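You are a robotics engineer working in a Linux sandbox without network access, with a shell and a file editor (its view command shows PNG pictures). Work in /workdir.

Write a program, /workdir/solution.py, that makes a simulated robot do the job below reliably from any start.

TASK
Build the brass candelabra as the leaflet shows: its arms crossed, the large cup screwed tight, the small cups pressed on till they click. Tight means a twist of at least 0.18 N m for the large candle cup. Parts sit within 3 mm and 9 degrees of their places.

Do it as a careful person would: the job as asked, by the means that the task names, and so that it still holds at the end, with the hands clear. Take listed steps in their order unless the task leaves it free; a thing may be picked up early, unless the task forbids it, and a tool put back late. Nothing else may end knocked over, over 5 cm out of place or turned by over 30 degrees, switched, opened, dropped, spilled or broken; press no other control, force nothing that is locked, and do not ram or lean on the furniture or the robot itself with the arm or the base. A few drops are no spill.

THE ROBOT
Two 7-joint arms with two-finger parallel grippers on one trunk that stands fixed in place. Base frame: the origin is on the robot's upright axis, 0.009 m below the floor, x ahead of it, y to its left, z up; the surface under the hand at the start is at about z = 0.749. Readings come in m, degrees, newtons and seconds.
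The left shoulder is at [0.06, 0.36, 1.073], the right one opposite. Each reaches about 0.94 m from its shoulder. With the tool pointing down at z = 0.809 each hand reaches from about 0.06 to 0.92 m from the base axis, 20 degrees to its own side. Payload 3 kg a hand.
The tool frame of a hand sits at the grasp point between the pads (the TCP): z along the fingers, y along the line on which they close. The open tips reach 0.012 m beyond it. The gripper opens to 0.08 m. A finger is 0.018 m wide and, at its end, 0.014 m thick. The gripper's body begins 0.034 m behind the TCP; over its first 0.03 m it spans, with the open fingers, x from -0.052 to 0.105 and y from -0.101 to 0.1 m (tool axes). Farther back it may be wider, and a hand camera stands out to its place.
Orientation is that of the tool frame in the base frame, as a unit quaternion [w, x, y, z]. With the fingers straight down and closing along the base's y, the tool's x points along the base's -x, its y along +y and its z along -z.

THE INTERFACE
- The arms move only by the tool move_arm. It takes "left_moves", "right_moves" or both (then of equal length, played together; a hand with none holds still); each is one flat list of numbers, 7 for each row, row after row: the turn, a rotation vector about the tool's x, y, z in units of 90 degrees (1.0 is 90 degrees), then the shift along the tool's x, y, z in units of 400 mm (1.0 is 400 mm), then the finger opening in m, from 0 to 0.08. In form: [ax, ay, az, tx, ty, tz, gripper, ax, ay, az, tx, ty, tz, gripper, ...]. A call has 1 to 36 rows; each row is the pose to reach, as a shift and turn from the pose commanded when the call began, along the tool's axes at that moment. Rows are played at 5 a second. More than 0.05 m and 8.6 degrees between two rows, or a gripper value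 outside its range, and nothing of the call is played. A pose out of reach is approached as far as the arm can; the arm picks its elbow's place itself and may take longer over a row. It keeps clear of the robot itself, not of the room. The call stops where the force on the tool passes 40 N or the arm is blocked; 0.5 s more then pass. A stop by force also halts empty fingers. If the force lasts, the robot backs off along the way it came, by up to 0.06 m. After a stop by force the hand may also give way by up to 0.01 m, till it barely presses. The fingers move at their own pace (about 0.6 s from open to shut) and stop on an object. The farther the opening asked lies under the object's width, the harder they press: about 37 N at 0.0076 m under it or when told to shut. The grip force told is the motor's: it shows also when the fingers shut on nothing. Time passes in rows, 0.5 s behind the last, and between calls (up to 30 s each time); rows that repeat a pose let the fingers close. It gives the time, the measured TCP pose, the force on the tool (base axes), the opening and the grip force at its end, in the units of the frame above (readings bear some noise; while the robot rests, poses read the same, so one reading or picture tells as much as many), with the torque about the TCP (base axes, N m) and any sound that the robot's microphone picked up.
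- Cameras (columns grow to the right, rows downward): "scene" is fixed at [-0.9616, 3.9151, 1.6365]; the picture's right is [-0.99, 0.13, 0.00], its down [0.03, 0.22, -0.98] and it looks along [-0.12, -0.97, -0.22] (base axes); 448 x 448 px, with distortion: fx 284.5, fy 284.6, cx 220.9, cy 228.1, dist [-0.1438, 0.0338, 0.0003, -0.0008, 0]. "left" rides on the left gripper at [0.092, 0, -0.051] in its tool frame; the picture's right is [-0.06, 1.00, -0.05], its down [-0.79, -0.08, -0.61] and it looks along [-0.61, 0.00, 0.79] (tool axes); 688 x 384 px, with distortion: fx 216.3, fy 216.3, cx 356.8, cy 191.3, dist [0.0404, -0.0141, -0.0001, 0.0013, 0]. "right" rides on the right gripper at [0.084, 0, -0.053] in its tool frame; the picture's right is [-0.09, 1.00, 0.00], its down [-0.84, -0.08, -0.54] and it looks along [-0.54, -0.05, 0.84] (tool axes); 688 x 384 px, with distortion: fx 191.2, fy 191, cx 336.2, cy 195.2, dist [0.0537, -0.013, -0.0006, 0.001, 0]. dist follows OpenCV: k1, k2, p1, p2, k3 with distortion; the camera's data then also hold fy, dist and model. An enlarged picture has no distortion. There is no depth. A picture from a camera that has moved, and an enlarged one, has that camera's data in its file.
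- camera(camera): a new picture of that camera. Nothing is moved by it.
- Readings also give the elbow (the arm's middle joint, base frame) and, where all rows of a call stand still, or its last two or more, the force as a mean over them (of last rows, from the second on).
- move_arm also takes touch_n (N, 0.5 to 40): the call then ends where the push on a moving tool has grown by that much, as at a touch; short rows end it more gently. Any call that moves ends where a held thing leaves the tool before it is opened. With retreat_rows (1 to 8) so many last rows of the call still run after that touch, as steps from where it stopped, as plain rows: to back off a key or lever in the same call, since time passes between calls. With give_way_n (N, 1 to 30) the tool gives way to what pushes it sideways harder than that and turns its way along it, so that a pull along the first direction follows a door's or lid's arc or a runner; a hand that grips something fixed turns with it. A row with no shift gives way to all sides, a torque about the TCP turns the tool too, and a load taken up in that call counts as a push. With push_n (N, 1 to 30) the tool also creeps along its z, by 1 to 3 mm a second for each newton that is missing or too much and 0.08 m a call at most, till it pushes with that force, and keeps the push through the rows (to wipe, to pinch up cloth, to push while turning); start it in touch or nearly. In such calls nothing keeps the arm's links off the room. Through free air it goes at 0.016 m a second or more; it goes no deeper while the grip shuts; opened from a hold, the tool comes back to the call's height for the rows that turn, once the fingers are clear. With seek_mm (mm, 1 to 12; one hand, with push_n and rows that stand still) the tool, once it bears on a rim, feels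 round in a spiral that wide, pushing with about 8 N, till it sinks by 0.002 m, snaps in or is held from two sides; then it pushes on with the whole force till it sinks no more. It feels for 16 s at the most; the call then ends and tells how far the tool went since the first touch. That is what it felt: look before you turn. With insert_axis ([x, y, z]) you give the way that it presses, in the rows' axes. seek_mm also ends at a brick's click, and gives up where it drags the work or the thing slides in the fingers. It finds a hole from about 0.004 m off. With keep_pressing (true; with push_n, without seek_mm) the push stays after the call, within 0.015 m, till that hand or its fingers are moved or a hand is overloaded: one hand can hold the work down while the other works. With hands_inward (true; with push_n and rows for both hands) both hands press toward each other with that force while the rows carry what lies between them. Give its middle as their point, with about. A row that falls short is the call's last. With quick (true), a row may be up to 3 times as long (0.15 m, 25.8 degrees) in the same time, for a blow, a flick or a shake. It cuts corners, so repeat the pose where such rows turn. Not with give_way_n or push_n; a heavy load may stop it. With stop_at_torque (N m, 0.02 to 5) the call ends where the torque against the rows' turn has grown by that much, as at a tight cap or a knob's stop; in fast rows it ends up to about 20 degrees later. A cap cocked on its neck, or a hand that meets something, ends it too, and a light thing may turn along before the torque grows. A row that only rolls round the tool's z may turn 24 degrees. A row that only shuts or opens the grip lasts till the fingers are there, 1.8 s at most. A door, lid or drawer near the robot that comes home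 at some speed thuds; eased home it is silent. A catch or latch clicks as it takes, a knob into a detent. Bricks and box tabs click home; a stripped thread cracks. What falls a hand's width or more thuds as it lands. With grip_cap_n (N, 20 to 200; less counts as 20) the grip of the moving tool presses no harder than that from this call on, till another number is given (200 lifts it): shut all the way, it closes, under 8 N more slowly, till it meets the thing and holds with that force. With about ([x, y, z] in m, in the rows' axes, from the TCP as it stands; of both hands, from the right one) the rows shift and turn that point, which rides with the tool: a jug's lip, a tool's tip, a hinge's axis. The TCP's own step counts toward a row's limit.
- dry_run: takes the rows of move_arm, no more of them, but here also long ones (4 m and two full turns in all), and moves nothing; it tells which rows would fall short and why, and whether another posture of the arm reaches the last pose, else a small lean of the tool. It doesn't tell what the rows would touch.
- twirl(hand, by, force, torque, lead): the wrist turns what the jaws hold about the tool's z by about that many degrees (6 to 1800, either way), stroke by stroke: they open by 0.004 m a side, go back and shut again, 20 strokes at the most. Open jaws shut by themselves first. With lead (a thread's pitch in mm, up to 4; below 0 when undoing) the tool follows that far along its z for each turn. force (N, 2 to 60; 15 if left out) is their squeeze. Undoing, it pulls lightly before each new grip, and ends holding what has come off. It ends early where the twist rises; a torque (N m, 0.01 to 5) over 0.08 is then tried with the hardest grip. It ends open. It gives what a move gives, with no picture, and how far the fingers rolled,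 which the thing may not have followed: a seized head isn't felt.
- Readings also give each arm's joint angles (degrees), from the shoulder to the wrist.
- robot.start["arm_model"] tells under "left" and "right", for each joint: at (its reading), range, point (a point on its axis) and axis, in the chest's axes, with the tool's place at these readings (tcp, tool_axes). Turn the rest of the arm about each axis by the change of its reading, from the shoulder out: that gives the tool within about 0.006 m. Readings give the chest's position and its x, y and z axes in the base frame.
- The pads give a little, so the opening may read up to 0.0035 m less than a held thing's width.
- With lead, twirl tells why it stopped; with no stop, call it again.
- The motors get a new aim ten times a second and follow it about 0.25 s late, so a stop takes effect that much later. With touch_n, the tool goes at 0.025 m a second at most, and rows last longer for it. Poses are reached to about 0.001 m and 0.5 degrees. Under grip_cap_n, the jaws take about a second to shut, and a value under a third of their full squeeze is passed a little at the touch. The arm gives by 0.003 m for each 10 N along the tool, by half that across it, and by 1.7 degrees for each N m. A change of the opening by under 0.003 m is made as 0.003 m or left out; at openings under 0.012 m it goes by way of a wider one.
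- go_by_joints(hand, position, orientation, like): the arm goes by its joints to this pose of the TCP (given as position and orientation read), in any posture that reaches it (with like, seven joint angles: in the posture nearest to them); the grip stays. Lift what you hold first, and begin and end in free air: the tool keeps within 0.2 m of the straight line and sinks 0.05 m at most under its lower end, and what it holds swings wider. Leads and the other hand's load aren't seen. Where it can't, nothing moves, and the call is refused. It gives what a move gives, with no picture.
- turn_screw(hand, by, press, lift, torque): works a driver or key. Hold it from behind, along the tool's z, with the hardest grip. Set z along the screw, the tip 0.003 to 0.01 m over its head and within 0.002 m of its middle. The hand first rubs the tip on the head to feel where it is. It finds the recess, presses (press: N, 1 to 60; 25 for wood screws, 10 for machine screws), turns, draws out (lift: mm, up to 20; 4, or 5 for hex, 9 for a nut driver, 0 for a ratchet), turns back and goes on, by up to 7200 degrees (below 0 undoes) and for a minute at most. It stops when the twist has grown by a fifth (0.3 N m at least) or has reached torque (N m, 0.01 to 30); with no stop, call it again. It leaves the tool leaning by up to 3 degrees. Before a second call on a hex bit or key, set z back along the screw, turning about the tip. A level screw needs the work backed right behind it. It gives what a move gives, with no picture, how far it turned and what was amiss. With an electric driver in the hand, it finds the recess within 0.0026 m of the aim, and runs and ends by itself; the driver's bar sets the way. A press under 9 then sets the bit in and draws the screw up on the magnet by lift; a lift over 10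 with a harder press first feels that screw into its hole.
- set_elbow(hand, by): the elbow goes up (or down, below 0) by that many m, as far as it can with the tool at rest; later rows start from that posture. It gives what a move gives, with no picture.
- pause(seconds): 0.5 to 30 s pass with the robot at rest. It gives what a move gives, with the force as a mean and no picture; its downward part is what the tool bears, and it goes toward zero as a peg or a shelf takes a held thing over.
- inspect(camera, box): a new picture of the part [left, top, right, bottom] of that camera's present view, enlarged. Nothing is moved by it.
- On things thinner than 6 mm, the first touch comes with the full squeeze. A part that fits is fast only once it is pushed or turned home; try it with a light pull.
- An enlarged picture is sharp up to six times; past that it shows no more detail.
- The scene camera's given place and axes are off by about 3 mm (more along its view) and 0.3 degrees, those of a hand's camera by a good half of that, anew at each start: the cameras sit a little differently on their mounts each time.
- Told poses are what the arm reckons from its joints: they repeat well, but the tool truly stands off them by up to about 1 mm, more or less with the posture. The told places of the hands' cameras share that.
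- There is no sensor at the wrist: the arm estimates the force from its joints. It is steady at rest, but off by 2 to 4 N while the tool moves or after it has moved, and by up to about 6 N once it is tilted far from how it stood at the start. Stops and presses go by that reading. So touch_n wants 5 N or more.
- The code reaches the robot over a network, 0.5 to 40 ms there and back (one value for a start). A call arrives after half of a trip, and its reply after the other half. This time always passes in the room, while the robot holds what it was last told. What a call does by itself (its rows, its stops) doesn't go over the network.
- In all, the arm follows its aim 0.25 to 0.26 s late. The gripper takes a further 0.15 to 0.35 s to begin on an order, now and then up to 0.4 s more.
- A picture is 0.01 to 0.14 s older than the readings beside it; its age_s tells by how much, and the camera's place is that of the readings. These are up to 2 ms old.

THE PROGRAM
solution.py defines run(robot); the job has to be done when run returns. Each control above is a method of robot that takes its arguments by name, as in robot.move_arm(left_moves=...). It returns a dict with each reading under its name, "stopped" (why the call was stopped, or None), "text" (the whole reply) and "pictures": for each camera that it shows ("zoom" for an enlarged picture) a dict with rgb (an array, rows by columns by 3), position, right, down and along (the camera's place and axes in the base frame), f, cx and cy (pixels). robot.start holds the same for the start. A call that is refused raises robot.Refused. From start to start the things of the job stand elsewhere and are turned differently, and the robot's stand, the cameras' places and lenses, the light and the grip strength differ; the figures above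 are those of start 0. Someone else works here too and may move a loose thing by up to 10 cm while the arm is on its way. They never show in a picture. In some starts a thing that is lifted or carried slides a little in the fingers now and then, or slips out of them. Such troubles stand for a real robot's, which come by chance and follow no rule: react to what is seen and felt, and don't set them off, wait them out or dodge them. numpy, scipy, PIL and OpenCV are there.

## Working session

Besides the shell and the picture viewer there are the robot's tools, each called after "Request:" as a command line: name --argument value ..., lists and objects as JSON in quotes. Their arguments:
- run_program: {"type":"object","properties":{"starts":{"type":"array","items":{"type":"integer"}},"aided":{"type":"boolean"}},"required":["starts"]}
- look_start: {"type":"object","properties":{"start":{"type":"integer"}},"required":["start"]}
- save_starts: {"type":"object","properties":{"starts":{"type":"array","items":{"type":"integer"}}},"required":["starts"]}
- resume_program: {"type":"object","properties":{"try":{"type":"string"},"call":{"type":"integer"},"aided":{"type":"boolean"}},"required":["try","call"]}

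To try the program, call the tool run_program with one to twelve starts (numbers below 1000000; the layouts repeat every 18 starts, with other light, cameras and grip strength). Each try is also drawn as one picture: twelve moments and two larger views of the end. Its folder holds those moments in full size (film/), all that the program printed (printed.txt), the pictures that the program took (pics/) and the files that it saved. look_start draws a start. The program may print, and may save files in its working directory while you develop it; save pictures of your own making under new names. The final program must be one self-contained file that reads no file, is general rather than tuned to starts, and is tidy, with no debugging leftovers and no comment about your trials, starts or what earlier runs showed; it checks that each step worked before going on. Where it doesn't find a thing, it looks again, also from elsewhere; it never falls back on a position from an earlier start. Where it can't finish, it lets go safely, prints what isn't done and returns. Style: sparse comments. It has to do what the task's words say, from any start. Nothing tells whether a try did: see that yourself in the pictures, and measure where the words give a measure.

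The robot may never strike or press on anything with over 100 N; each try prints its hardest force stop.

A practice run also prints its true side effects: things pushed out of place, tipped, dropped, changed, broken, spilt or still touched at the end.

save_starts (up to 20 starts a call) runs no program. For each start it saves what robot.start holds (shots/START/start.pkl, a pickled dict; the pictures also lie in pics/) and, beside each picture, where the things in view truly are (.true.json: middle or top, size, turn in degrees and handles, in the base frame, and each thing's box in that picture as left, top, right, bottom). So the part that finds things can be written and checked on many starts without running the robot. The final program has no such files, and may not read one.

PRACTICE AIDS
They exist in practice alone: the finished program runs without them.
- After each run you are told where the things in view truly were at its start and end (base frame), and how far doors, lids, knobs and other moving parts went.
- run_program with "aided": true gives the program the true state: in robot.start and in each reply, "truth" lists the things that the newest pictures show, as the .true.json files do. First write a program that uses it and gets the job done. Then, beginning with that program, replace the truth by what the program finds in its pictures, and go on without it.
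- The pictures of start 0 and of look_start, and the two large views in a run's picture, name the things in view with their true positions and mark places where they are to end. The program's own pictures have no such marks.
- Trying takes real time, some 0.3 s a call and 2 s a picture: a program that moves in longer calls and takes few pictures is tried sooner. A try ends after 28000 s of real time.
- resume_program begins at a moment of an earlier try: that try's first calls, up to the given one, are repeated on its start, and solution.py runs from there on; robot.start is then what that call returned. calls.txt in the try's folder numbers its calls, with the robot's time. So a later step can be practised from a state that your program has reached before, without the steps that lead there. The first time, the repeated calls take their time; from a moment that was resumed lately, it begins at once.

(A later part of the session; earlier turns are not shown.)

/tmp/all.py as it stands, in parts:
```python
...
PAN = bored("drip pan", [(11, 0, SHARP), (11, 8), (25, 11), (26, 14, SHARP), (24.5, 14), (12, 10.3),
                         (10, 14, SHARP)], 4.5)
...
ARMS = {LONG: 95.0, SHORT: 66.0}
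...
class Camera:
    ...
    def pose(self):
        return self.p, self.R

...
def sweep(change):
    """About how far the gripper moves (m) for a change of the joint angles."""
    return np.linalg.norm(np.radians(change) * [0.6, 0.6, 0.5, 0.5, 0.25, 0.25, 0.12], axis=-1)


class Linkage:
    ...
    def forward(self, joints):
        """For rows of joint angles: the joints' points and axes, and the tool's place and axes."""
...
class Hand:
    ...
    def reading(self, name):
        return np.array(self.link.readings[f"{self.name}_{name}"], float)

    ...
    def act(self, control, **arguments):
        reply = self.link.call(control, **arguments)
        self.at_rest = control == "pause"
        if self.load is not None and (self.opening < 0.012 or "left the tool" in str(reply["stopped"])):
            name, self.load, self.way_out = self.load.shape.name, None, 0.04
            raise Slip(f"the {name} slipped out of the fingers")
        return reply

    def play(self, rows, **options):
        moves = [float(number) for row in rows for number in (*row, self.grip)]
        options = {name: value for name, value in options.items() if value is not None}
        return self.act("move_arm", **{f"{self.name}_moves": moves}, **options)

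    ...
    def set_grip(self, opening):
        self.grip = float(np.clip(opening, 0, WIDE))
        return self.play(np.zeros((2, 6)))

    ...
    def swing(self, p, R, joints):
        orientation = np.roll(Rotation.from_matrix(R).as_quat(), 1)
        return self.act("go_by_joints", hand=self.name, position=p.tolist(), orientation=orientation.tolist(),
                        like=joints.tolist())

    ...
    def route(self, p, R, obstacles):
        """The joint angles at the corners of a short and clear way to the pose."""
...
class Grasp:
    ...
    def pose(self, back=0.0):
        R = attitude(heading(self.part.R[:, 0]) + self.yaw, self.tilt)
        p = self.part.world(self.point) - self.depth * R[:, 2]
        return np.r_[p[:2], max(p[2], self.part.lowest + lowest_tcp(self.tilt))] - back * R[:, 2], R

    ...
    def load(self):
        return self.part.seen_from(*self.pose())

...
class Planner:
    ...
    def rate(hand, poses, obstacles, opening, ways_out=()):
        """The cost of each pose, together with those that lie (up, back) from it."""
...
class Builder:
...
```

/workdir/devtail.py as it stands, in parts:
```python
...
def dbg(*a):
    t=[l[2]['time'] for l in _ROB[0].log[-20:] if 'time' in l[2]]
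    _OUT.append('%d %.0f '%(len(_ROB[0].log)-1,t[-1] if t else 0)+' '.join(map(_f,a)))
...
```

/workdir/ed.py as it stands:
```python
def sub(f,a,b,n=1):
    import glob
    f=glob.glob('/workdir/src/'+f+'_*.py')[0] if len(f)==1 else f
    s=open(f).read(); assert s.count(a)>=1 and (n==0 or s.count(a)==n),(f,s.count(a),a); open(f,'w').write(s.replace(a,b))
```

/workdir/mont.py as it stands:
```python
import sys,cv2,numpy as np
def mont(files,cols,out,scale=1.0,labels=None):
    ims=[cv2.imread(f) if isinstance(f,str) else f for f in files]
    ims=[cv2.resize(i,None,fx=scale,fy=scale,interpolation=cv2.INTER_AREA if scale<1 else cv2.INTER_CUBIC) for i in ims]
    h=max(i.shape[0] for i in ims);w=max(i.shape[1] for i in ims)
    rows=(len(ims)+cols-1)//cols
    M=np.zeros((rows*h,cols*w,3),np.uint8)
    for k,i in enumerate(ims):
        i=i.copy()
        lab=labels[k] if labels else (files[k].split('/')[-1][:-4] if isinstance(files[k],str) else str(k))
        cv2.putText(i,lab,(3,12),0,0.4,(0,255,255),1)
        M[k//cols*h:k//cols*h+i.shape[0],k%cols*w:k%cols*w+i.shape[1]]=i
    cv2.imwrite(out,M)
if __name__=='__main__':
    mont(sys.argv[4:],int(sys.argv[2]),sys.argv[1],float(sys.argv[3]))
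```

```bash
cd /workdir && cat > t22.py <<'E'
import glob,pickle,re,numpy as np
for d in sorted(glob.glob('runs/01[4579]_*')+glob.glob('runs/02[1-9]_*')+glob.glob('runs/0[3-9]*')):
    try: L=open(d+'/dbg.txt').read().split('\n')
    except: continue
    log=None
    for i,l in enumerate(L):
        if 'slipped' in l:
            log=log or pickle.load(open(d+'/log.pkl','rb')); n=int(l.split()[0]); name=re.search('the (.*) slipped',l)[1]
            pk=[x for x in L[:i] if ' pick ' in x][-1]; h='left' if ' left ' in pk else 'right'
            g=int([x for x in L[:i] if ' grip ' in x][-1].split()[0]); foot=np.array(re.search(r'\[(.*?)\]',[x for x in L[:i] if ' foot ' in x][-1])[1].split(),float)
            p=np.array(log[n][2][h+'_position']); nx=[x for x in L[i:] if ' pick '+name in x][:1]
            q=np.array(re.search(r'\[(.*?)\]',nx[0])[1].split(),float) if nx else p*np.nan
            print(d[5:],name,log[n][0],'calls after grip',n-g,'t %.1f'%(log[n][2]['time']-log[g][2]['time']),'h %.2f dfoot %.2f'%(p[2]-foot[2],np.hypot(*(p-foot)[:2])),'-> %.2f from hand, %.2f from foot'%(np.hypot(*(q-p)[:2]),np.hypot(*(q-foot)[:2])),nx[0].split(']')[1].split()[0] if nx else '')
E
python t22.py; cat sab1.py; cat rec.py devtail.py
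```

```text
015_start1 small cup move_arm calls after grip 3 t 4.7 h 0.06 dfoot 0.18 -> 0.04 from hand, 0.17 from foot 0
015_start1 tall stem piece move_arm calls after grip 3 t 4.0 h 0.20 dfoot 0.18 -> 0.05 from hand, 0.19 from foot 0
015_start1 stem ball move_arm calls after grip 3 t 5.3 h 0.18 dfoot 0.13 -> 0.00 from hand, 0.13 from foot 0
015_start1 stem ball move_arm calls after grip 3 t 4.1 h 0.12 dfoot 0.13 -> 0.01 from hand, 0.13 from foot 0
017_start10 small cup move_arm calls after grip 3 t 4.3 h 0.20 dfoot 0.13 -> 0.41 from hand, 0.31 from foot 90
017_start10 small cup move_arm calls after grip 2 t 2.6 h 0.04 dfoot 0.32 -> 0.00 from hand, 0.32 from foot 89
017_start14 long arm move_arm calls after grip 2 t 2.9 h 0.04 dfoot 0.29 -> 0.00 from hand, 0.29 from foot 0
017_start19 stem ball move_arm calls after grip 2 t 2.8 h 0.04 dfoot 0.16 -> 0.00 from hand, 0.16 from foot 0
017_start19 drip pan move_arm calls after grip 4 t 6.1 h 0.28 dfoot 0.13 -> nan from hand, nan from foot 
021_start16 large cup move_arm calls after grip 3 t 3.4 h 0.04 dfoot 0.40 -> 0.00 from hand, 0.39 from foot 88
023_start10 small cup go_by_joints calls after grip 2 t 2.6 h 0.05 dfoot 0.40 -> 0.00 from hand, 0.40 from foot 90
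023_start16 short arm move_arm calls after grip 1 t 1.2 h 0.05 dfoot 0.29 -> 0.00 from hand, 0.29 from foot 0
023_start16 small cup go_by_joints calls after grip 2 t 4.9 h 0.17 dfoot 0.18 -> 0.19 from hand, 0.18 from foot 0
023_start21 stem ball go_by_joints calls after grip 4 t 7.5 h 0.19 dfoot 0.07 -> 0.16 from hand, 0.22 from foot 88
023_start22 tall stem piece move_arm calls after grip 1 t 1.5 h 0.09 dfoot 0.14 -> 0.00 from hand, 0.14 from foot 0

# dev only: lay parts over before the build
_step=Builder.step; _todo=[TALL,BALL,SPOOL,SHORT,LONG,PAN]
def _sab(self):
    if self.foot_known and _todo:
        self.free_hands(); self.scout.survey(self.missing()); shape=_todo.pop(0); part=self.bench.all_of(shape)[0]; dbg('SABOTAGE',shape.name)
        opts=[]
        for hand in self.hands:
            for t in ((-30,) if shape not in ARMS else (0,10,-10,20,-20)):
                for fam in grasp_families(hand,part,t): opts.append(self.planner.best_grasp(fam))
        g=chosen(cheapest(opts),'sab'); hand=g.hand; spots=list(self.planner.free_spots(hand,part,[hand])); self.pick(g)
        ob=self.planner.obstacles(hand)
        poses=[(s+(0.13 if shape in ARMS else 0.09 if shape is PAN else 0.05)*UP,turn_z(y)@(turn_x(60)@DOWN if shape in ARMS else attitude(0,85 if shape is PAN else 60))) for _,s in spots for y in YAWS]
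        self.travel(hand,*chosen(cheapest(zip(self.planner.rate(hand,poses,ob,0.08),poses)),'sab'))
        hand.load=None; hand.set_grip(0.08); hand.way_out=0.06; hand.withdraw(); return
    _step(self)
Builder.step=_sab; PATIENCE=22

import pickle as _pk, time as _tm
class _Rec:
    def __init__(s,r):
        s.tag=None; s.r=r; s.start=r.start; s.Refused=r.Refused; s.log=[('start',{},s.strip(r.start))]; s.tag=None
    def strip(s,d):
        d=dict(d); d['pictures']={k:{a:b for a,b in v.items() if a!='rgb'} for k,v in d.get('pictures',{}).items()}; d['tag']=getattr(s,'tag',None); return d
    def __getattr__(s,n):
        def f(**kw):
            try: r=getattr(s.r,n)(**kw)
            except s.Refused as e: s.log.append((n,kw,{'refused':str(e)})); raise
            s.log.append((n,kw,s.strip(r))); return r
        return f
    def save(s): _pk.dump(s.log,open('log.pkl','wb'))
KIND={'foot':FOOT,'tall':TALL,'ball':BALL,'long':LONG,'spool':SPOOL,'short c':SHORT,'pan':PAN,'large':LARGE,'small':SMALL}
def body_of(t,S):
    ks=[k for k in KIND if k in t['name']]
    if not ks: return None
    sh=KIND[ks[0]]; R=turn_z(t['yaw'])@turn_x(t['tilt'])
    return Body(sh,np.array(t['centre'])-R[:,2]*sh.height/2*S,R,S)

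import traceback as _tb
np.set_printoptions(precision=4,suppress=True,linewidth=200)
_ROB=[None]; _OUT=[]
def _f(a):
    if isinstance(a,np.ndarray) and a.ndim==0: a=float(a)
    if isinstance(a,(float,np.floating)): return '%.4g'%a
    if isinstance(a,np.ndarray): return '['+' '.join('%.4f'%v if np.abs(a).max()<1.5 and np.abs(a).max()>0.7 and len(a)==3 and a[2]>0.7 else '%.2f'%v for v in a)+']'
    return str(a)
def dbg(*a):
    t=[l[2]['time'] for l in _ROB[0].log[-20:] if 'time' in l[2]]
    _OUT.append('%d %.0f '%(len(_ROB[0].log)-1,t[-1] if t else 0)+' '.join(map(_f,a)))
_run=run
def run(robot):
    robot=_ROB[0]=_Rec(robot); t=_tm.process_time()
    try: _run(robot)
    except Exception: _OUT.append(_tb.format_exc()); print('CRASH',_OUT[-1][-300:])
    finally:
        for i,(n,kw,r) in enumerate(robot.log):
            odd=[l[:110] for l in r.get('text','').split('\n') if any(w in l for w in('heard','leant','slid','slip','left the'))]+([r['refused']] if 'refused' in r else [])
            if odd: _OUT.append(f'{i} {n} {odd}')
        open('dbg.txt','w').write('\n'.join(_OUT)+'\ncpu %.0f\n'%(_tm.process_time()-t)); robot.save()
        print([l for l in _OUT if 'TROUBLE' in l or 'NO SNAP' in l][:8])
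```

```bash
cd /workdir && cat build.sh && cat > sab2.py <<'E'

# dev only: let parts fall on the way, to exercise the recovery
import random as _rnd
_S=dict(left=6,at=None); _pick=Builder.pick; _travel=Hand.travel
def _p(self,g):
    _pick(self,g)
    if _S['left'] and _rnd.random()<(0.6 if g.part.shape in ARMS or g.part.shape is PAN else 0.3): _S['at']=_rnd.uniform(0.3,0.95); _S['left']-=1
def _t(self,p,R,ob):
    if _S['at'] is None or self.load is None: return _travel(self,p,R,ob)
    way=self.route(p,R,ob); s=np.r_[0,np.cumsum(sweep(np.diff(way,axis=0)))]; at=_S['at']*s[-1]; _S['at']=None
    way=np.r_[way[s<at],[[np.interp(at,s,c) for c in way.T]]]
    stops = np.concatenate([np.linspace(a, b, int(np.abs(b - a)[:6].max() / 45) + 2)[1:] for a, b in zip(way, way[1:])])
    for place, axes, joints in zip(*self.linkage.forward(stops)[2:], stops): self.swing(place,axes,joints)
    load,self.load=self.load,None; dbg('SABOTAGE',load.shape.name,self.p); self.set_grip(self.opening+0.006); self.act('pause',seconds=0.5); self.load=load; self.set_grip(0)
    _travel(self,p,R,ob)
Builder.pick=_p; Hand.travel=_t
E
python - <<'E'
from ed import sub
sub('e','''        return self.rate(grasps[0].hand, [grasp.pose() for grasp in grasps], obstacles, grasps[0].opening,
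''','''        if not grasps:
            return np.zeros(0)
        return self.rate(grasps[0].hand, [grasp.pose() for grasp in grasps], obstacles, grasps[0].opening,
''')
sub('e''',''' for bodies in others if grasps])''',''' for bodies in others])''')
sub('g','''    while len(twists) < 12 and (twists >= TIGHT).sum() < 3:
        hand.play([(0, 0, angle / 90, 0, 0, 0) for angle in (0, 4, 8)], push_n=10)
        twists = np.append(twists, hand.reading("wrist_torque")[2])
    dbg('twists', twists, hand.p, hand.reading("gripper_force"))  #D
    return (twists >= TIGHT).sum() >= 2
''','''    for _ in range(12):
        hand.play([(0, 0, angle / 90, 0, 0, 0) for angle in (0, 4, 8)], push_n=10)
        excess += max(0.0, hand.reading("wrist_torque")[2] - TIGHT)
        dbg('  twist', hand.reading("wrist_torque")[2], hand.p, hand.reading("gripper_force"))  #D
        if excess > TIGHT:
            return True
    return False
''')
sub('g','''    twists = np.zeros(0)
''','''    excess = 0.0
''')
sub('g','''# Twists in N m; TIGHT lies well over what the task asks, as the wrist's reading is rough.
SNUG, TIGHT, PITCH = 0.15, 0.33, 1.25''','''# Twists in N m. The wrist's readings are rough, so they have to pass TIGHT by far or several times.
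SNUG, TIGHT, PITCH = 0.15, 0.26, 1.25''')
E
grep -h twists runs/023*/dbg.txt | cut -d' ' -f3- ; cat ev.py; cat /tmp/fz_a.txt
```

```text
#!/bin/bash
cd /workdir
if [ "$1" = final ]; then cat src/[a-y]_*.py | grep -v '#D$' > solution.py; else cat src/[a-y]_*.py rec.py devtail.py > solution.py; fi
python -c "import solution" && wc -l solution.py
twists [0.24 0.48 0.64 0.79] [0.5776 0.1458 0.9838] 28.6
twists [0.24 0.32 0.37 0.26 0.34 0.57] [0.5609 0.0974 0.9578] 25.4
twists [0.35 0.19 0.57 0.87] [0.6608 -0.0116 0.9882] 35.9
twists [0.15 0.34 0.52 0.35] [0.5654 0.0169 0.9797] 32
twists [0.22 0.31 0.35 0.47 0.66] [0.5807 0.1500 0.9602] 32
twists [-0.01 0.14 0.27 0.23 0.12 0.44 0.39 0.70] [0.6487 0.0533 0.9627] 32.9
twists [0.34 0.51 0.43] [0.6688 0.0823 0.9525] 31.2
import sys,pickle,glob,re
for d in [g for a in sys.argv[1:] for g in sorted(glob.glob(f'runs/{a}*'))]:
    log=pickle.load(open(d+'/log.pkl','rb')); out=[]
    for i,(n,kw,r) in enumerate(log):
        s=str(r.get('stopped') or r.get('refused') or '')
        if s and n!='twirl' and 'left the tool' not in s and not kw.get('touch_n'): out.append((i,n,{k:v for k,v in kw.items() if k in('push_n',)},s[:130]))
    tw=[l.split('twists')[1].split(']')[0] for l in open(d+'/dbg.txt') if 'twists' in l]
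    print(d[5:],tw,out)
1000 no arm can get at the short arm picks 4 foot 0 {'no arm can get at the short arm': 22} [] 18s
```

```bash
cd /workdir && ./build.sh && cat sab2.py >> solution.py && python -c "import solution"
```

```text
1964 solution.py
```

Request:
run_program --starts '[3,6,7,8,9,11]' --aided true

```text
start 3: the program ran to its end; ended at 1132 s after 780 calls; force stops 1, the hardest at 40 N; side effects: ca long was dropped, not set down; picture: runs/025_start3/film.png
truly, at the start (base frame, m): tall stem piece middle [0.577, 0.439, 0.779], turned -152.0 degrees; copper-banded stem ball middle [0.601, -0.056, 0.761], turned 121.0 degrees; long candelabra arm middle [0.656, 0.362, 0.767], turned -165.0 degrees; short stem spool middle [0.594, 0.071, 0.763], turned 130.0 degrees; short candelabra arm middle [0.648, -0.193, 0.767], turned 92.0 degrees; drip pan middle [0.807, 0.275, 0.756], turned -96.0 degrees; large candle cup middle [0.525, 0.109, 0.764], turned -82.0 degrees; small candle cup middle [0.647, 0.525, 0.764], turned -107.0 degrees; small candle cup middle [0.71, 0.304, 0.764], turned -64.0 degrees; small candle cup middle [0.57, -0.108, 0.764], turned 76.0 degrees; small candle cup middle [0.724, -0.142, 0.764], turned 143.0 degrees
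truly, at the end (base frame, m): tall stem piece middle [0.714, 0.159, 0.812], turned 101.0 degrees; copper-banded stem ball middle [0.714, 0.159, 0.854], turned -111.0 degrees; long candelabra arm middle [0.714, 0.159, 0.884], turned 21.0 degrees; short stem spool middle [0.715, 0.158, 0.898], turned 112.0 degrees; small candle cup middle [0.804, 0.193, 0.91], turned -160.0 degrees; small candle cup middle [0.624, 0.124, 0.91], turned 116.0 degrees
['170 213 TROUBLE the long arm slipped out of the fingers', '220 283 TROUBLE the long arm slipped out of the fingers', '249 316 TROUBLE the long arm slipped out of the fingers', '289 371 TROUBLE the long arm slipped out of the fingers', '354 464 TROUBLE the long arm slipped out of the fingers', '383 504 TROUBLE the long arm slipped out of the fingers', '480 626 TROUBLE the rod is not where it was']

start 6: the program ran to its end; ended at 259 s after 198 calls; force stops 0; side effects: none; picture: runs/025_start6/film.png
truly, at the start (base frame, m): tall stem piece middle [0.878, 0.005, 0.76], turned 42.0 degrees; copper-banded stem ball middle [0.659, -0.165, 0.742], turned 45.0 degrees; long candelabra arm middle [0.678, -0.28, 0.748], turned -113.0 degrees; short stem spool middle [0.478, -0.273, 0.744], turned 128.0 degrees; short candelabra arm middle [0.774, 0.367, 0.748], turned 27.0 degrees; drip pan middle [0.852, 0.14, 0.738], turned 173.0 degrees; large candle cup middle [0.718, 0.209, 0.745], turned -84.0 degrees; small candle cup middle [0.556, 0.168, 0.745], turned 105.0 degrees; small candle cup middle [0.592, 0.216, 0.745], turned -84.0 degrees; small candle cup middle [0.489, -0.119, 0.745], turned -95.0 degrees; small candle cup middle [0.536, -0.135, 0.745], turned -147.0 degrees; candelabra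 leaflet middle [0.866, -0.267, 0.86], turned -83.0 degrees; candelabra foot middle [0.635, 0.067, 0.83], turned -99.0 degrees
truly, at the end (base frame, m): tall stem piece middle [0.636, 0.067, 0.79], turned -129.0 degrees; copper-banded stem ball middle [0.635, 0.067, 0.831], turned -163.0 degrees; long candelabra arm middle [0.711, -0.107, 0.748], turned -106.0 degrees; short stem spool middle [0.478, -0.273, 0.744], turned 128.0 degrees; drip pan middle [0.852, 0.14, 0.738], turned 173.0 degrees; large candle cup middle [0.718, 0.209, 0.745], turned -84.0 degrees; small candle cup middle [0.556, 0.168, 0.745], turned 105.0 degrees; small candle cup middle [0.489, -0.119, 0.745], turned -95.0 degrees; small candle cup middle [0.536, -0.135, 0.745], turned -147.0 degrees
Stopped, as no arm can get at the long arm. Not done: fit the long arm, fit the stem spool, fit the short arm, fit the drip pan, fit the large cup, fit the small cup, fit the small cup, fit the small cup, fit the small cup.
['187 237 TROUBLE the long arm slipped out of the fingers', '195 245 TROUBLE no arm can get at the long arm', '195 245 TROUBLE no arm can get at the long arm', '195 245 TROUBLE no arm can get at the long arm', '195 245 TROUBLE no arm can get at the long arm', '195 245 TROUBLE no arm can get at the long arm', '195 245 TROUBLE no arm can get at the long arm', '195 245 TROUBLE no arm can get at the long arm']

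start 7: the program ran to its end; ended at 1056 s after 1029 calls; force stops 0; side effects: none; picture: runs/025_start7/film.png
truly, at the start (base frame, m): tall stem piece middle [0.39, 0.434, 0.772], turned 51.0 degrees; copper-banded stem ball middle [0.37, 0.105, 0.755], turned -147.0 degrees; long candelabra arm middle [0.524, 0.508, 0.76], turned 86.0 degrees; short stem spool middle [0.396, -0.022, 0.757], turned -111.0 degrees; short candelabra arm middle [0.477, -0.123, 0.76], turned 34.0 degrees; drip pan middle [0.401, 0.276, 0.75], turned 165.0 degrees; large candle cup middle [0.338, 0.268, 0.757], turned -161.0 degrees; small candle cup middle [0.55, 0.346, 0.758], turned 64.0 degrees; small candle cup middle [0.348, 0.358, 0.758], turned 105.0 degrees; small candle cup middle [0.628, 0.023, 0.758], turned 34.0 degrees; small candle cup middle [0.644, 0.294, 0.758], turned -146.0 degrees; candelabra foot middle [0.554, 0.228, 0.841], turned -95.0 degrees; candelabra leaflet middle [0.803, 0.013, 0.873], turned -88.0 degrees
truly, at the end (base frame, m): tall stem piece middle [0.554, 0.228, 0.802], turned -47.0 degrees; copper-banded stem ball middle [0.554, 0.227, 0.842], turned -127.0 degrees; long candelabra arm middle [0.57, 0.282, 0.76], turned 124.0 degrees; short stem spool middle [0.396, -0.022, 0.757], turned -111.0 degrees; short candelabra arm middle [0.477, -0.123, 0.76], turned 34.0 degrees; drip pan middle [0.401, 0.276, 0.75], turned 165.0 degrees; large candle cup middle [0.338, 0.268, 0.757], turned -161.0 degrees; small candle cup middle [0.652, 0.421, 0.758], turned 66.0 degrees; small candle cup middle [0.348, 0.358, 0.758], turned 105.0 degrees; small candle cup middle [0.628, 0.023, 0.758], turned 34.0 degrees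; small candle cup middle [0.62, 0.278, 0.755], turned -41.0 degrees
Stopped, as the left arm does not reach there. Not done: fit the long arm, fit the stem spool, fit the short arm, fit the drip pan, fit the large cup, fit the small cup, fit the small cup, fit the small cup, fit the small cup.
['103 124 TROUBLE the small cup slipped out of the fingers', '128 155 TROUBLE the tall stem piece slipped out of the fingers', '216 267 TROUBLE the long arm slipped out of the fingers', '281 331 TROUBLE the left arm does not reach there', '344 391 TROUBLE the left arm does not reach there', '406 452 TROUBLE the left arm does not reach there', '468 513 TROUBLE the left arm does not reach there', '530 572 TROUBLE the left arm does not reach there']

start 8: the program ran to its end; ended at 1058 s after 699 calls; force stops 0; side effects: ca long was dropped, not set down; ca short was dropped, not set down; ca pan was dropped, not set down; picture: runs/025_start8/film.png
truly, at the start (base frame, m): tall stem piece middle [0.42, 0.224, 0.762], turned 60.0 degrees; copper-banded stem ball middle [0.457, -0.234, 0.744], turned 80.0 degrees; long candelabra arm middle [0.596, -0.296, 0.75], turned 41.0 degrees; short stem spool middle [0.467, -0.132, 0.746], turned 109.0 degrees; short candelabra arm middle [0.606, 0.397, 0.75], turned -121.0 degrees; drip pan middle [0.671, 0.057, 0.739], turned -103.0 degrees; large candle cup middle [0.715, 0.209, 0.747], turned -68.0 degrees; small candle cup middle [0.316, -0.198, 0.747], turned 112.0 degrees; small candle cup middle [0.522, 0.208, 0.747], turned 9.0 degrees; small candle cup middle [0.452, 0.103, 0.747], turned -82.0 degrees; small candle cup middle [0.396, -0.089, 0.747], turned 99.0 degrees; candelabra foot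 middle [0.522, 0.002, 0.832], turned -143.0 degrees; candelabra leaflet middle [0.821, -0.239, 0.857], turned -105.0 degrees
truly, at the end (base frame, m): tall stem piece middle [0.522, 0.003, 0.792], turned 12.0 degrees; copper-banded stem ball middle [0.522, 0.003, 0.833], turned -170.0 degrees; long candelabra arm middle [0.522, 0.002, 0.861], turned 127.0 degrees; short stem spool middle [0.522, 0.003, 0.875], turned 161.0 degrees; short candelabra arm middle [0.522, 0.003, 0.905], turned 37.0 degrees; drip pan middle [0.522, 0.002, 0.913], turned 151.0 degrees; large candle cup middle [0.522, 0.002, 0.939], turned 89.0 degrees; small candle cup middle [0.577, -0.071, 0.886], turned 111.0 degrees; small candle cup middle [0.471, -0.036, 0.93], turned -26.0 degrees; small candle cup middle [0.572, 0.041, 0.93], turned -163.0 degrees
['185 235 TROUBLE the long arm slipped out of the fingers', '271 353 TROUBLE the short arm slipped out of the fingers', '297 387 TROUBLE the short arm slipped out of the fingers', '355 471 TROUBLE the drip pan slipped out of the fingers', '383 512 TROUBLE the drip pan slipped out of the fingers', '406 544 TROUBLE the drip pan slipped out of the fingers', '424 570 TROUBLE the fingers missed the drip pan', '464 631 TROUBLE the drip pan is not as it seemed']

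start 9: the program ran to its end; ended at 1139 s after 766 calls; force stops 1, the hardest at 40 N; side effects: ca spool was dropped, not set down; ca knop was dropped, not set down; ca baluster was dropped, not set down; picture: runs/025_start9/film.png
truly, at the start (base frame, m): tall stem piece middle [0.48, 0.023, 0.771], turned 114.0 degrees; copper-banded stem ball middle [0.432, -0.093, 0.753], turned -176.0 degrees; long candelabra arm middle [0.552, -0.069, 0.758], turned 93.0 degrees; short stem spool middle [0.633, -0.244, 0.755], turned 13.0 degrees; short candelabra arm middle [0.666, 0.435, 0.758], turned -159.0 degrees; drip pan middle [0.629, 0.296, 0.747], turned -100.0 degrees; large candle cup middle [0.525, 0.235, 0.755], turned 78.0 degrees; small candle cup middle [0.888, 0.15, 0.756], turned 175.0 degrees; small candle cup middle [0.654, 0.231, 0.756], turned -153.0 degrees; small candle cup middle [0.672, -0.184, 0.756], turned 119.0 degrees; candelabra leaflet middle [0.852, -0.141, 0.877], turned -95.0 degrees; candelabra foot middle [0.656, 0.087, 0.846], turned -92.0 degrees
truly, at the end (base frame, m): tall stem piece middle [0.657, 0.089, 0.804], turned -9.0 degrees; copper-banded stem ball middle [0.657, 0.088, 0.847], turned -152.0 degrees; long candelabra arm middle [0.657, 0.088, 0.877], turned 89.0 degrees; small candle cup middle [0.659, 0.185, 0.903], turned 24.0 degrees; small candle cup middle [0.656, -0.009, 0.903], turned 162.0 degrees
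['146 186 TROUBLE the tall stem piece slipped out of the fingers', '185 237 TROUBLE the long arm slipped out of the fingers', '210 273 TROUBLE the long arm slipped out of the fingers', '310 438 TROUBLE the stem ball slipped out of the fingers', '398 560 TROUBLE the stem spool slipped out of the fingers', '437 612 TROUBLE the stem spool slipped out of the fingers']

start 11: the program ran to its end; ended at 1180 s after 804 calls; force stops 0; side effects: ca cup1 was dropped, not set down; ca long was dropped, not set down; ca short was dropped, not set down; picture: runs/025_start11/film.png
truly, at the start (base frame, m): tall stem piece middle [0.645, 0.101, 0.765], turned 57.0 degrees; copper-banded stem ball middle [0.431, -0.208, 0.747], turned 170.0 degrees; long candelabra arm middle [0.611, 0.257, 0.753], turned -69.0 degrees; short stem spool middle [0.489, 0.241, 0.749], turned 134.0 degrees; short candelabra arm middle [0.557, -0.26, 0.752], turned 93.0 degrees; drip pan middle [0.451, 0.086, 0.742], turned 48.0 degrees; large candle cup middle [0.4, -0.155, 0.749], turned 177.0 degrees; small candle cup middle [0.582, 0.078, 0.75], turned -41.0 degrees; small candle cup middle [0.749, -0.011, 0.75], turned 40.0 degrees; small candle cup middle [0.611, -0.374, 0.75], turned 4.0 degrees; small candle cup middle [0.625, -0.302, 0.75], turned -44.0 degrees; candelabra foot middle [0.644, -0.029, 0.839], turned -39.0 degrees; candelabra leaflet middle [0.882, -0.385, 0.866], turned -104.0 degrees
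truly, at the end (base frame, m): tall stem piece middle [0.645, -0.029, 0.798], turned -93.0 degrees; copper-banded stem ball middle [0.645, -0.03, 0.84], turned -85.0 degrees; long candelabra arm middle [0.644, -0.03, 0.87], turned -129.0 degrees; short stem spool middle [0.644, -0.029, 0.885], turned 153.0 degrees; short candelabra arm middle [0.644, -0.029, 0.917], turned 141.0 degrees; drip pan middle [0.644, -0.03, 0.925], turned 38.0 degrees; large candle cup middle [0.644, -0.029, 0.952], turned -101.0 degrees; small candle cup middle [0.705, 0.046, 0.896], turned -95.0 degrees; small candle cup middle [0.584, -0.105, 0.896], turned -171.0 degrees; small candle cup middle [0.697, -0.072, 0.943], turned 59.0 degrees
['186 245 TROUBLE the long arm slipped out of the fingers', '238 306 TROUBLE the long arm slipped out of the fingers', '261 335 TROUBLE the long arm slipped out of the fingers', '287 369 TROUBLE the long arm slipped out of the fingers', '354 454 TROUBLE the stem spool is not as it seemed', '409 527 TROUBLE the short arm slipped out of the fingers', '436 560 TROUBLE the rod is not where it was', '623 941 TROUBLE the small cup slipped out of the fingers']
```

```bash
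cd /workdir && grep -A8 SABOTAGE runs/025_start6/dbg.txt | cut -c1-170; echo; grep -A22 "SABOTAGE long" runs/025_start7/dbg.txt | cut -c1-170; python ev.py 025; cat show.py; cat /tmp/fz_a.txt
```

```text
184 233 SABOTAGE long arm [0.7114 -0.1089 0.8723]
187 237 TROUBLE the long arm slipped out of the fingers
195 245   see [0.7112 -0.1088 0.7458] [('long arm', 0, 0.79), ('long arm', 157, 0.25)]
195 245 MOUNT long arm inf
195 245 TROUBLE no arm can get at the long arm
195 245 MOUNT long arm inf
195 245 TROUBLE no arm can get at the long arm
195 245 MOUNT long arm inf
195 245 TROUBLE no arm can get at the long arm

213 263 SABOTAGE long arm [0.6366 0.3232 0.9691]
216 267 TROUBLE the long arm slipped out of the fingers
222 275   gone ['small cup']
224 276   see [0.6176 0.2432 0.7601] [('small cup', 90, 0.58), ('stem ball', 94, 0.33)]
225 276   see [0.5287 0.3414 0.7601] [('stem ball', 87, 0.25), ('small cup', 71, 0.15)]
226 276   see [0.5850 0.2868 0.7601] []
230 279   see [0.5430 0.3295 0.7601] [('short arm', 70, 0.19)]
231 279   see [0.6183 0.2115 0.7601] []
238 289   see [0.5224 0.3488 0.7601] [('stem ball', 91, 0.34), ('small cup', 89, 0.24)]
239 289   see [0.6181 0.2117 0.7601] [('stem ball', 93, 0.24), ('small cup', 91, 0.18)]
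240 289   see [0.5881 0.2831 0.7601] []
244 292   see [0.6189 0.2077 0.7601] [('stem ball', 99, 0.26), ('small cup', 86, 0.19)]
245 292   see [0.5852 0.2844 0.7601] []
252 301   see [0.5398 0.3331 0.7601] [('stem spool', 0, 0.18)]
253 301   see [0.6185 0.2107 0.7601] []
257 305   see [0.5439 0.3299 0.7601] [('small cup', 0, 0.2), ('small cup', 180, 0.13)]
258 305   see [0.6191 0.2133 0.7601] []
265 314   see [0.5474 0.3264 0.7601] [('small cup', 180, 0.23), ('small cup', 0, 0.22)]
266 314   see [0.6200 0.2138 0.7601] []
274 326   see [0.5414 0.3323 0.7601] []
275 326   see [0.6183 0.2109 0.7601] []
280 331   see [0.5231 0.3428 0.7601] [('stem ball', 90, 0.3), ('small cup', 85, 0.21)]
281 331   see [0.6169 0.2092 0.7601] [('stem ball', 85, 0.25), ('stem ball', 84, 0.24)]
025_start11 [] []
025_start3 [] [(632, 'move_arm', {'push_n': 10}, 'stopped in row 3 (left hand): the force on the tool passed its limit at 40 N (the readings are from after the stop); the commanded')]
025_start6 [] []
025_start7 [] []
025_start8 [] []
025_start9 [] [(622, 'move_arm', {'push_n': 10}, 'stopped in row 3 (right hand): the force on the tool passed its limit at 40 N (the readings are from after the stop); the commande')]
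# usage: show.py rundir cols scale calls...
from dv import *
d=sys.argv[1]; log=read_log(d); fs=[];ls=[]
for a in sys.argv[4:]:
    c,_,cam=a.partition(':')
    for k,p in log[int(c)][2].get('pictures',{}).items():
        if (cam and k.startswith(cam)) or (not cam and k!='scene'): fs.append(p['file']); ls.append(f'{c} {log[int(c)][0]} {k}')
mont(fs,int(sys.argv[2]),'v/a.png',float(sys.argv[3]),ls)
1000 no arm can get at the short arm picks 4 foot 0 {'no arm can get at the short arm': 22} [] 18s
1001 ok picks 19 foot 0 {} [] 49s
1002 ok picks 24 foot 0 {} [] 128s
1003 ok picks 26 foot 0 {} ['short 60', 'short 60'] 224s
1004 ok picks 26 foot 0 {} [] 147s
1005 ok picks 18 foot 0 {} [] 97s
1006 ok picks 24 foot 1 {} [] 141s
1007 ok picks 20 foot 0 {} [] 97s
1008 no arm can get at the short arm picks 4 foot 0 {'no arm can get at the short arm': 22} [] 22s
1009 ok picks 20 foot 0 {} [] 107s
1010 ok picks 20 foot 1 {} [] 74s
1011 ok picks 21 foot 0 {} [] 83s
1012 ok picks 22 foot 0 {} [] 138s
1013 ok picks 22 foot 0 {} ['short 4'] 51s
1014 ok picks 21 foot 0 {} [] 85s
1015 ok picks 31 foot 0 {} ['short 14', 'short 14'] 122s
1016 ok picks 20 foot 0 {} [] 101s
1017 ok picks 16 foot 0 {} [] 34s
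1018 ok picks 14 foot 0 {} [] 21s
1019 ok picks 20 foot 0 {} [] 93s
1020 ok picks 14 foot 1 {} [] 21s
1021 the large cup is no longer where it was picks 35 foot 0 {} [] 172s
1022 ok picks 21 foot 1 {} [] 71s
1023 ok picks 20 foot 0 {} [] 70s
1024 ok picks 24 foot 2 {} [] 122s
1025 no arm can get at the long arm picks 2 foot 0 {'no arm can get at the long arm': 22} [] 18s
1026 ok picks 24 foot 0 {} [] 111s
1027 ok picks 24 foot 0 {'there is no clear way for the left arm': 1} [] 108s
1028 ok picks 19 foot 0 {} [] 49s
1029 ok picks 17 foot 1 {} [] 43s
1030 no arm can get at the long arm picks 2 foot 0 {'no arm can get at the long arm': 22} [] 16s
1031 ok picks 15 foot 1 {} [] 30s
1032 ok picks 14 foot 0 {} [] 22s
```

```bash
cd /workdir && python show.py runs/025_start6 2 1 194 195 && cp v/a.png v/b.png && python show.py runs/025_start7 2 1 222 237 && python - <<'E'
import cv2,numpy as np
a=cv2.imread('v/a.png');b=cv2.imread('v/b.png');w=min(a.shape[1],b.shape[1]);cv2.imwrite('v/a.png',np.r_[b[:,:w],a[:,:w]])
from mont import mont
mont([f'/tmp/fz/{k}.png' for k in (1000,1008,1025,1030)],2,'v/b.png',0.6,['1000','1008','1025','1030'])
E
for k in 1000 1008 1025 1030; do grep -E "FELL|MOVED" /tmp/fz/$k.txt; done; tail -22 /tmp/fz/1021.txt; grep -B3 -A1 SHORT /tmp/fz/1003.txt /tmp/fz/1015.txt -h
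```

```text
pick small cup left [0.74  0.33  0.753] 89 yaw 0 tilt 0
MOUNT small cup inf
shift 7.091
pick small cup left [0.74  0.33  0.753] 89 yaw 0 tilt 0
MOUNT small cup inf
shift 7.091
pick small cup left [0.74  0.33  0.753] 89 yaw 0 tilt 0
MOUNT small cup inf
shift 7.091
pick small cup left [0.74  0.33  0.753] 89 yaw 0 tilt 0
MOUNT small cup inf
shift 7.091
pick small cup left [0.74  0.33  0.753] 89 yaw 0 tilt 0
MOUNT small cup inf
shift 7.091
pick small cup left [0.74  0.33  0.753] 89 yaw 0 tilt 0
MOUNT small cup inf
shift 7.091
pick small cup left [0.74  0.33  0.753] 89 yaw 0 tilt 0
MOUNT small cup inf
shift 7.091
pick small cup left [0.74  0.33  0.753] 89 yaw 0 tilt 0
pick tall stem piece right [ 0.818 -0.06   0.766] 0 yaw 220.2 tilt 30
FELL [ 0.554 -0.121  0.753] 98
TROUBLE the tall stem piece slipped out of the fingers
SHORT 0.06032
MOUNT tall stem piece inf
shift 7.431
pick tall stem piece right [ 0.554 -0.121  0.753] 98 yaw 0 tilt 0
SHORT 0.06032
MOUNT tall stem piece inf
--
pick tall stem piece left [0.56  0.47  0.762] 0 yaw -91.77 tilt 45
FELL [0.52  0.229 0.762] 180
TROUBLE the tall stem piece slipped out of the fingers
SHORT 0.01365
MOUNT tall stem piece inf
shift 8.151
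pick tall stem piece left [0.52  0.229 0.762] 180 yaw 334.6 tilt -30
SHORT 0.01365
MOUNT tall stem piece inf
```

View /workdir/v/a.png

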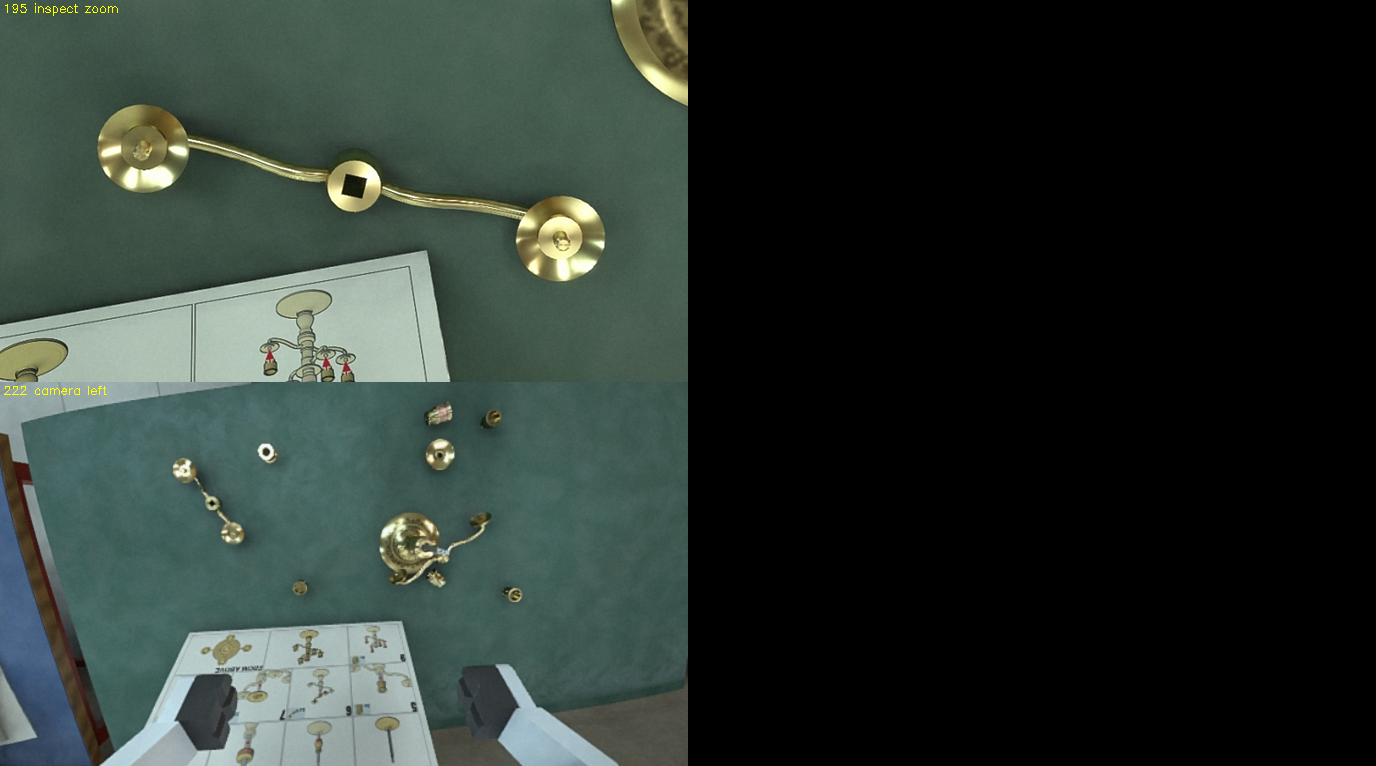

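View /workdir/v/b.png

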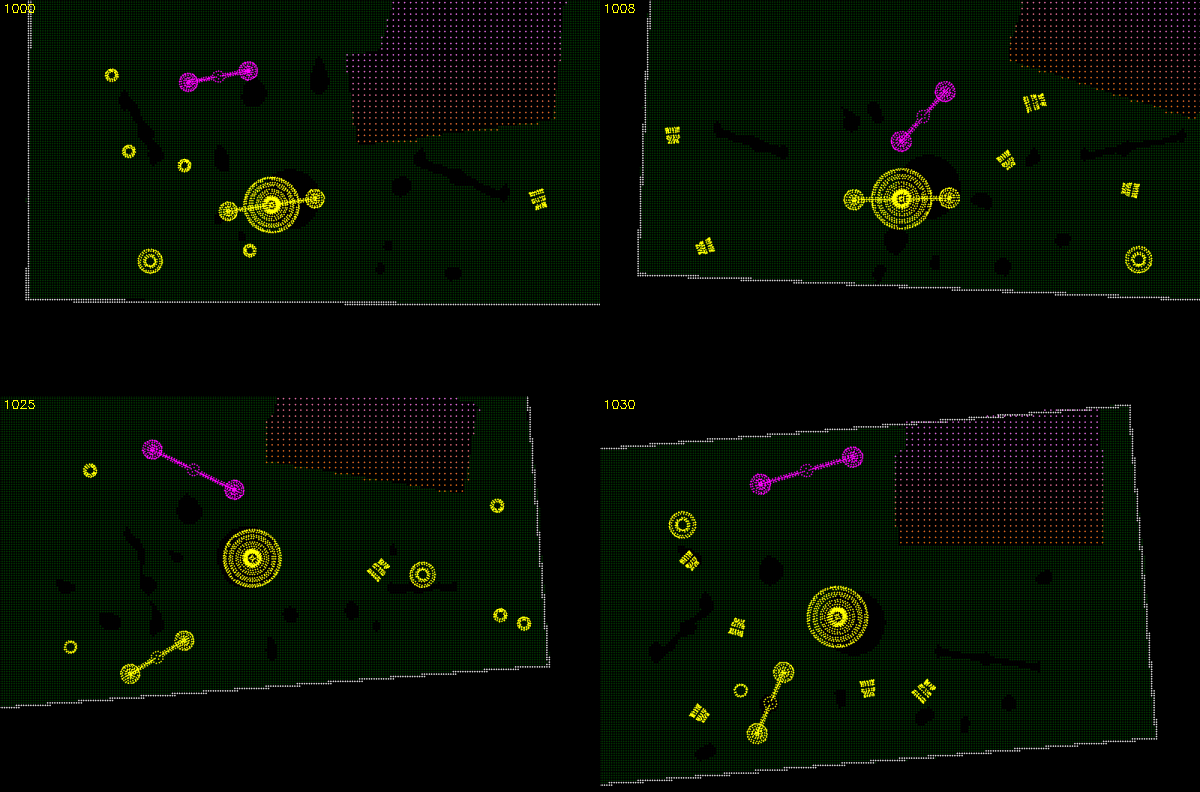

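```bash
cd /workdir && cat calls.py; python - <<'E'
import pickle,numpy as np
from scipy.spatial.transform import Rotation as Ro
for d,n,h in (('025_start3',632,'left'),('025_start9',622,'right')):
    log=pickle.load(open(f'runs/{d}/log.pkl','rb')); p0=np.array(log[n-1][2][h+'_position'])
    for i in range(n-4,n+4):
        c,kw,r=log[i]
        if h+'_position' not in r: continue
        R=Ro.from_quat(np.roll(r[h+'_orientation'],-1)).as_matrix()
        print(i,c,kw.get('push_n'),'t %.1f'%r['time'],((np.array(r[h+'_position'])-p0)*1e3).round(1),'yaw %.1f'%np.degrees(np.arctan2(R[1,0],R[0,0])),np.degrees(R[:2,2]).round(1),r[h+'_contact_force'],r[h+'_wrist_torque'],r[h+'_opening'],r[h+'_gripper_force'],str(r['stopped'])[:30])
    print(log[n][2]['stopped'])
E
```

```text
from dv import *
log=read_log(sys.argv[1])
for i in range(int(sys.argv[2]),min(len(log),int(sys.argv[3])+1)):
    n,kw,r=log[i]; h=kw.get('hand') or kw.get('camera') or ('left' if 'left_moves' in kw else 'right')
    k={a:(len(b)//7 if 'moves' in a else b) for a,b in kw.items() if a not in('position','orientation','like','box','hand','camera')}
    print(i,n,h,k,r.get('time'),r.get(h+'_position',''),r.get(h+'_opening',''),r.get(h+'_contact_force',''),r.get('stopped') or '',r.get('refused',''))
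    if len(sys.argv)>4:
        for t in r.get('truth',[]):
            if sys.argv[4] in t['name']: print('      T',t['name'],t['centre'],t.get('yaw'),t.get('tilt'))
628 move_arm None t 896.4 [ 0.2 -0.8  1.7] yaw 117.9 [0. 0.] [-0.8, 1.9, 0.4] [-0.15, -0.25, 0.04] 0.0503 0.0 None
629 twirl None t 935.4 [ 0.6 -1.  -0.3] yaw 104.7 [0.4 0.4] [0.2, 0.9, 1.8] [0.03, -0.15, -0.01] 0.0449 0.1 the twist at the wrist rose to
630 move_arm None t 937.9 [-0.1 -0.5 -0.1] yaw 162.9 [ 0.1 -0.2] [-1.5, 1.8, 1.1] [-0.11, -0.18, 0.08] 0.0499 0.1 None
631 move_arm None t 939.8 [0. 0. 0.] yaw 162.9 [ 0.1 -0.1] [-1.4, 1.9, 0.9] [-0.12, -0.21, 0.11] 0.0289 36.0 None
632 move_arm 10 t 940.8 [1.1 0.1 0.3] yaw 161.6 [ 0.1 -0.2] [2.3, 2.7, 0.7] [-0.15, -0.25, -0.01] 0.0289 35.1 stopped in row 3 (left hand): 
633 move_arm 10 t 941.9 [ 1.1 -0.1  0.3] yaw 154.1 [ 0.2 -0.2] [-0.7, 2.6, 9.8] [-0.08, -0.07, 0.28] 0.0289 35.6 None
634 move_arm 10 t 943.0 [ 1.1 -0.2  0.3] yaw 146.6 [ 0.2 -0.3] [-0.3, 3.2, 9.8] [-0.03, -0.11, 0.3] 0.0289 35.2 None
635 move_arm 10 t 944.1 [ 0.9 -0.1  0.2] yaw 138.7 [ 0.4 -0.3] [-4.6, 1.9, 9.5] [0.13, -0.42, 0.32] 0.0289 34.7 None
stopped in row 3 (left hand): the force on the tool passed its limit at 40 N (the readings are from after the stop); the commanded pose is now the measured one
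618 move_arm None t 920.0 [ 0.  -0.5  2.1] yaw -98.0 [ 0.1 -0.2] [-0.3, 3.2, -1.1] [-0.39, -0.09, -0.02] 0.05 0.0 None
619 twirl None t 948.5 [-0.3 -0.3  0.4] yaw -158.1 [ 0.4 -0.4] [-0.9, 2.3, -1.0] [-0.34, -0.19, 0.17] 0.0452 0.1 the twist at the wrist rose to
620 move_arm None t 952.6 [-0.2 -0.3  0.6] yaw -53.0 [0.1 0.1] [0.1, 3.0, -1.9] [-0.27, -0.11, -0.02] 0.0502 0.0 None
621 move_arm None t 954.5 [0. 0. 0.] yaw -52.7 [0.1 0.1] [-0.6, 2.9, -1.3] [-0.29, -0.13, 0.0] 0.0304 34.5 None
622 move_arm 10 t 955.8 [ 0.1  0.2 -1. ] yaw -58.4 [ 0.1 -0.3] [-0.3, 1.0, -2.0] [-0.18, -0.31, 0.04] 0.0304 33.8 stopped in row 3 (right hand):
623 move_arm 10 t 956.9 [ 0.1  0.2 -1.1] yaw -65.9 [-0.1 -0.4] [-4.0, -2.3, 11.2] [-0.4, -0.16, 0.15] 0.0304 33.6 None
624 move_arm 10 t 958.1 [ 0.2  0.3 -1.1] yaw -73.7 [ 0.  -0.3] [-3.0, -2.2, 11.2] [-0.63, 0.12, 0.37] 0.0304 33.8 None
625 move_arm 10 t 959.2 [ 0.1  0.3 -1.1] yaw -81.5 [-0.1 -0.2] [-4.4, -2.5, 10.9] [-0.42, -0.17, 0.5] 0.0304 34.0 None
stopped in row 3 (right hand): the force on the tool passed its limit at 40 N (the readings are from after the stop); the commanded pose is now the measured one
```

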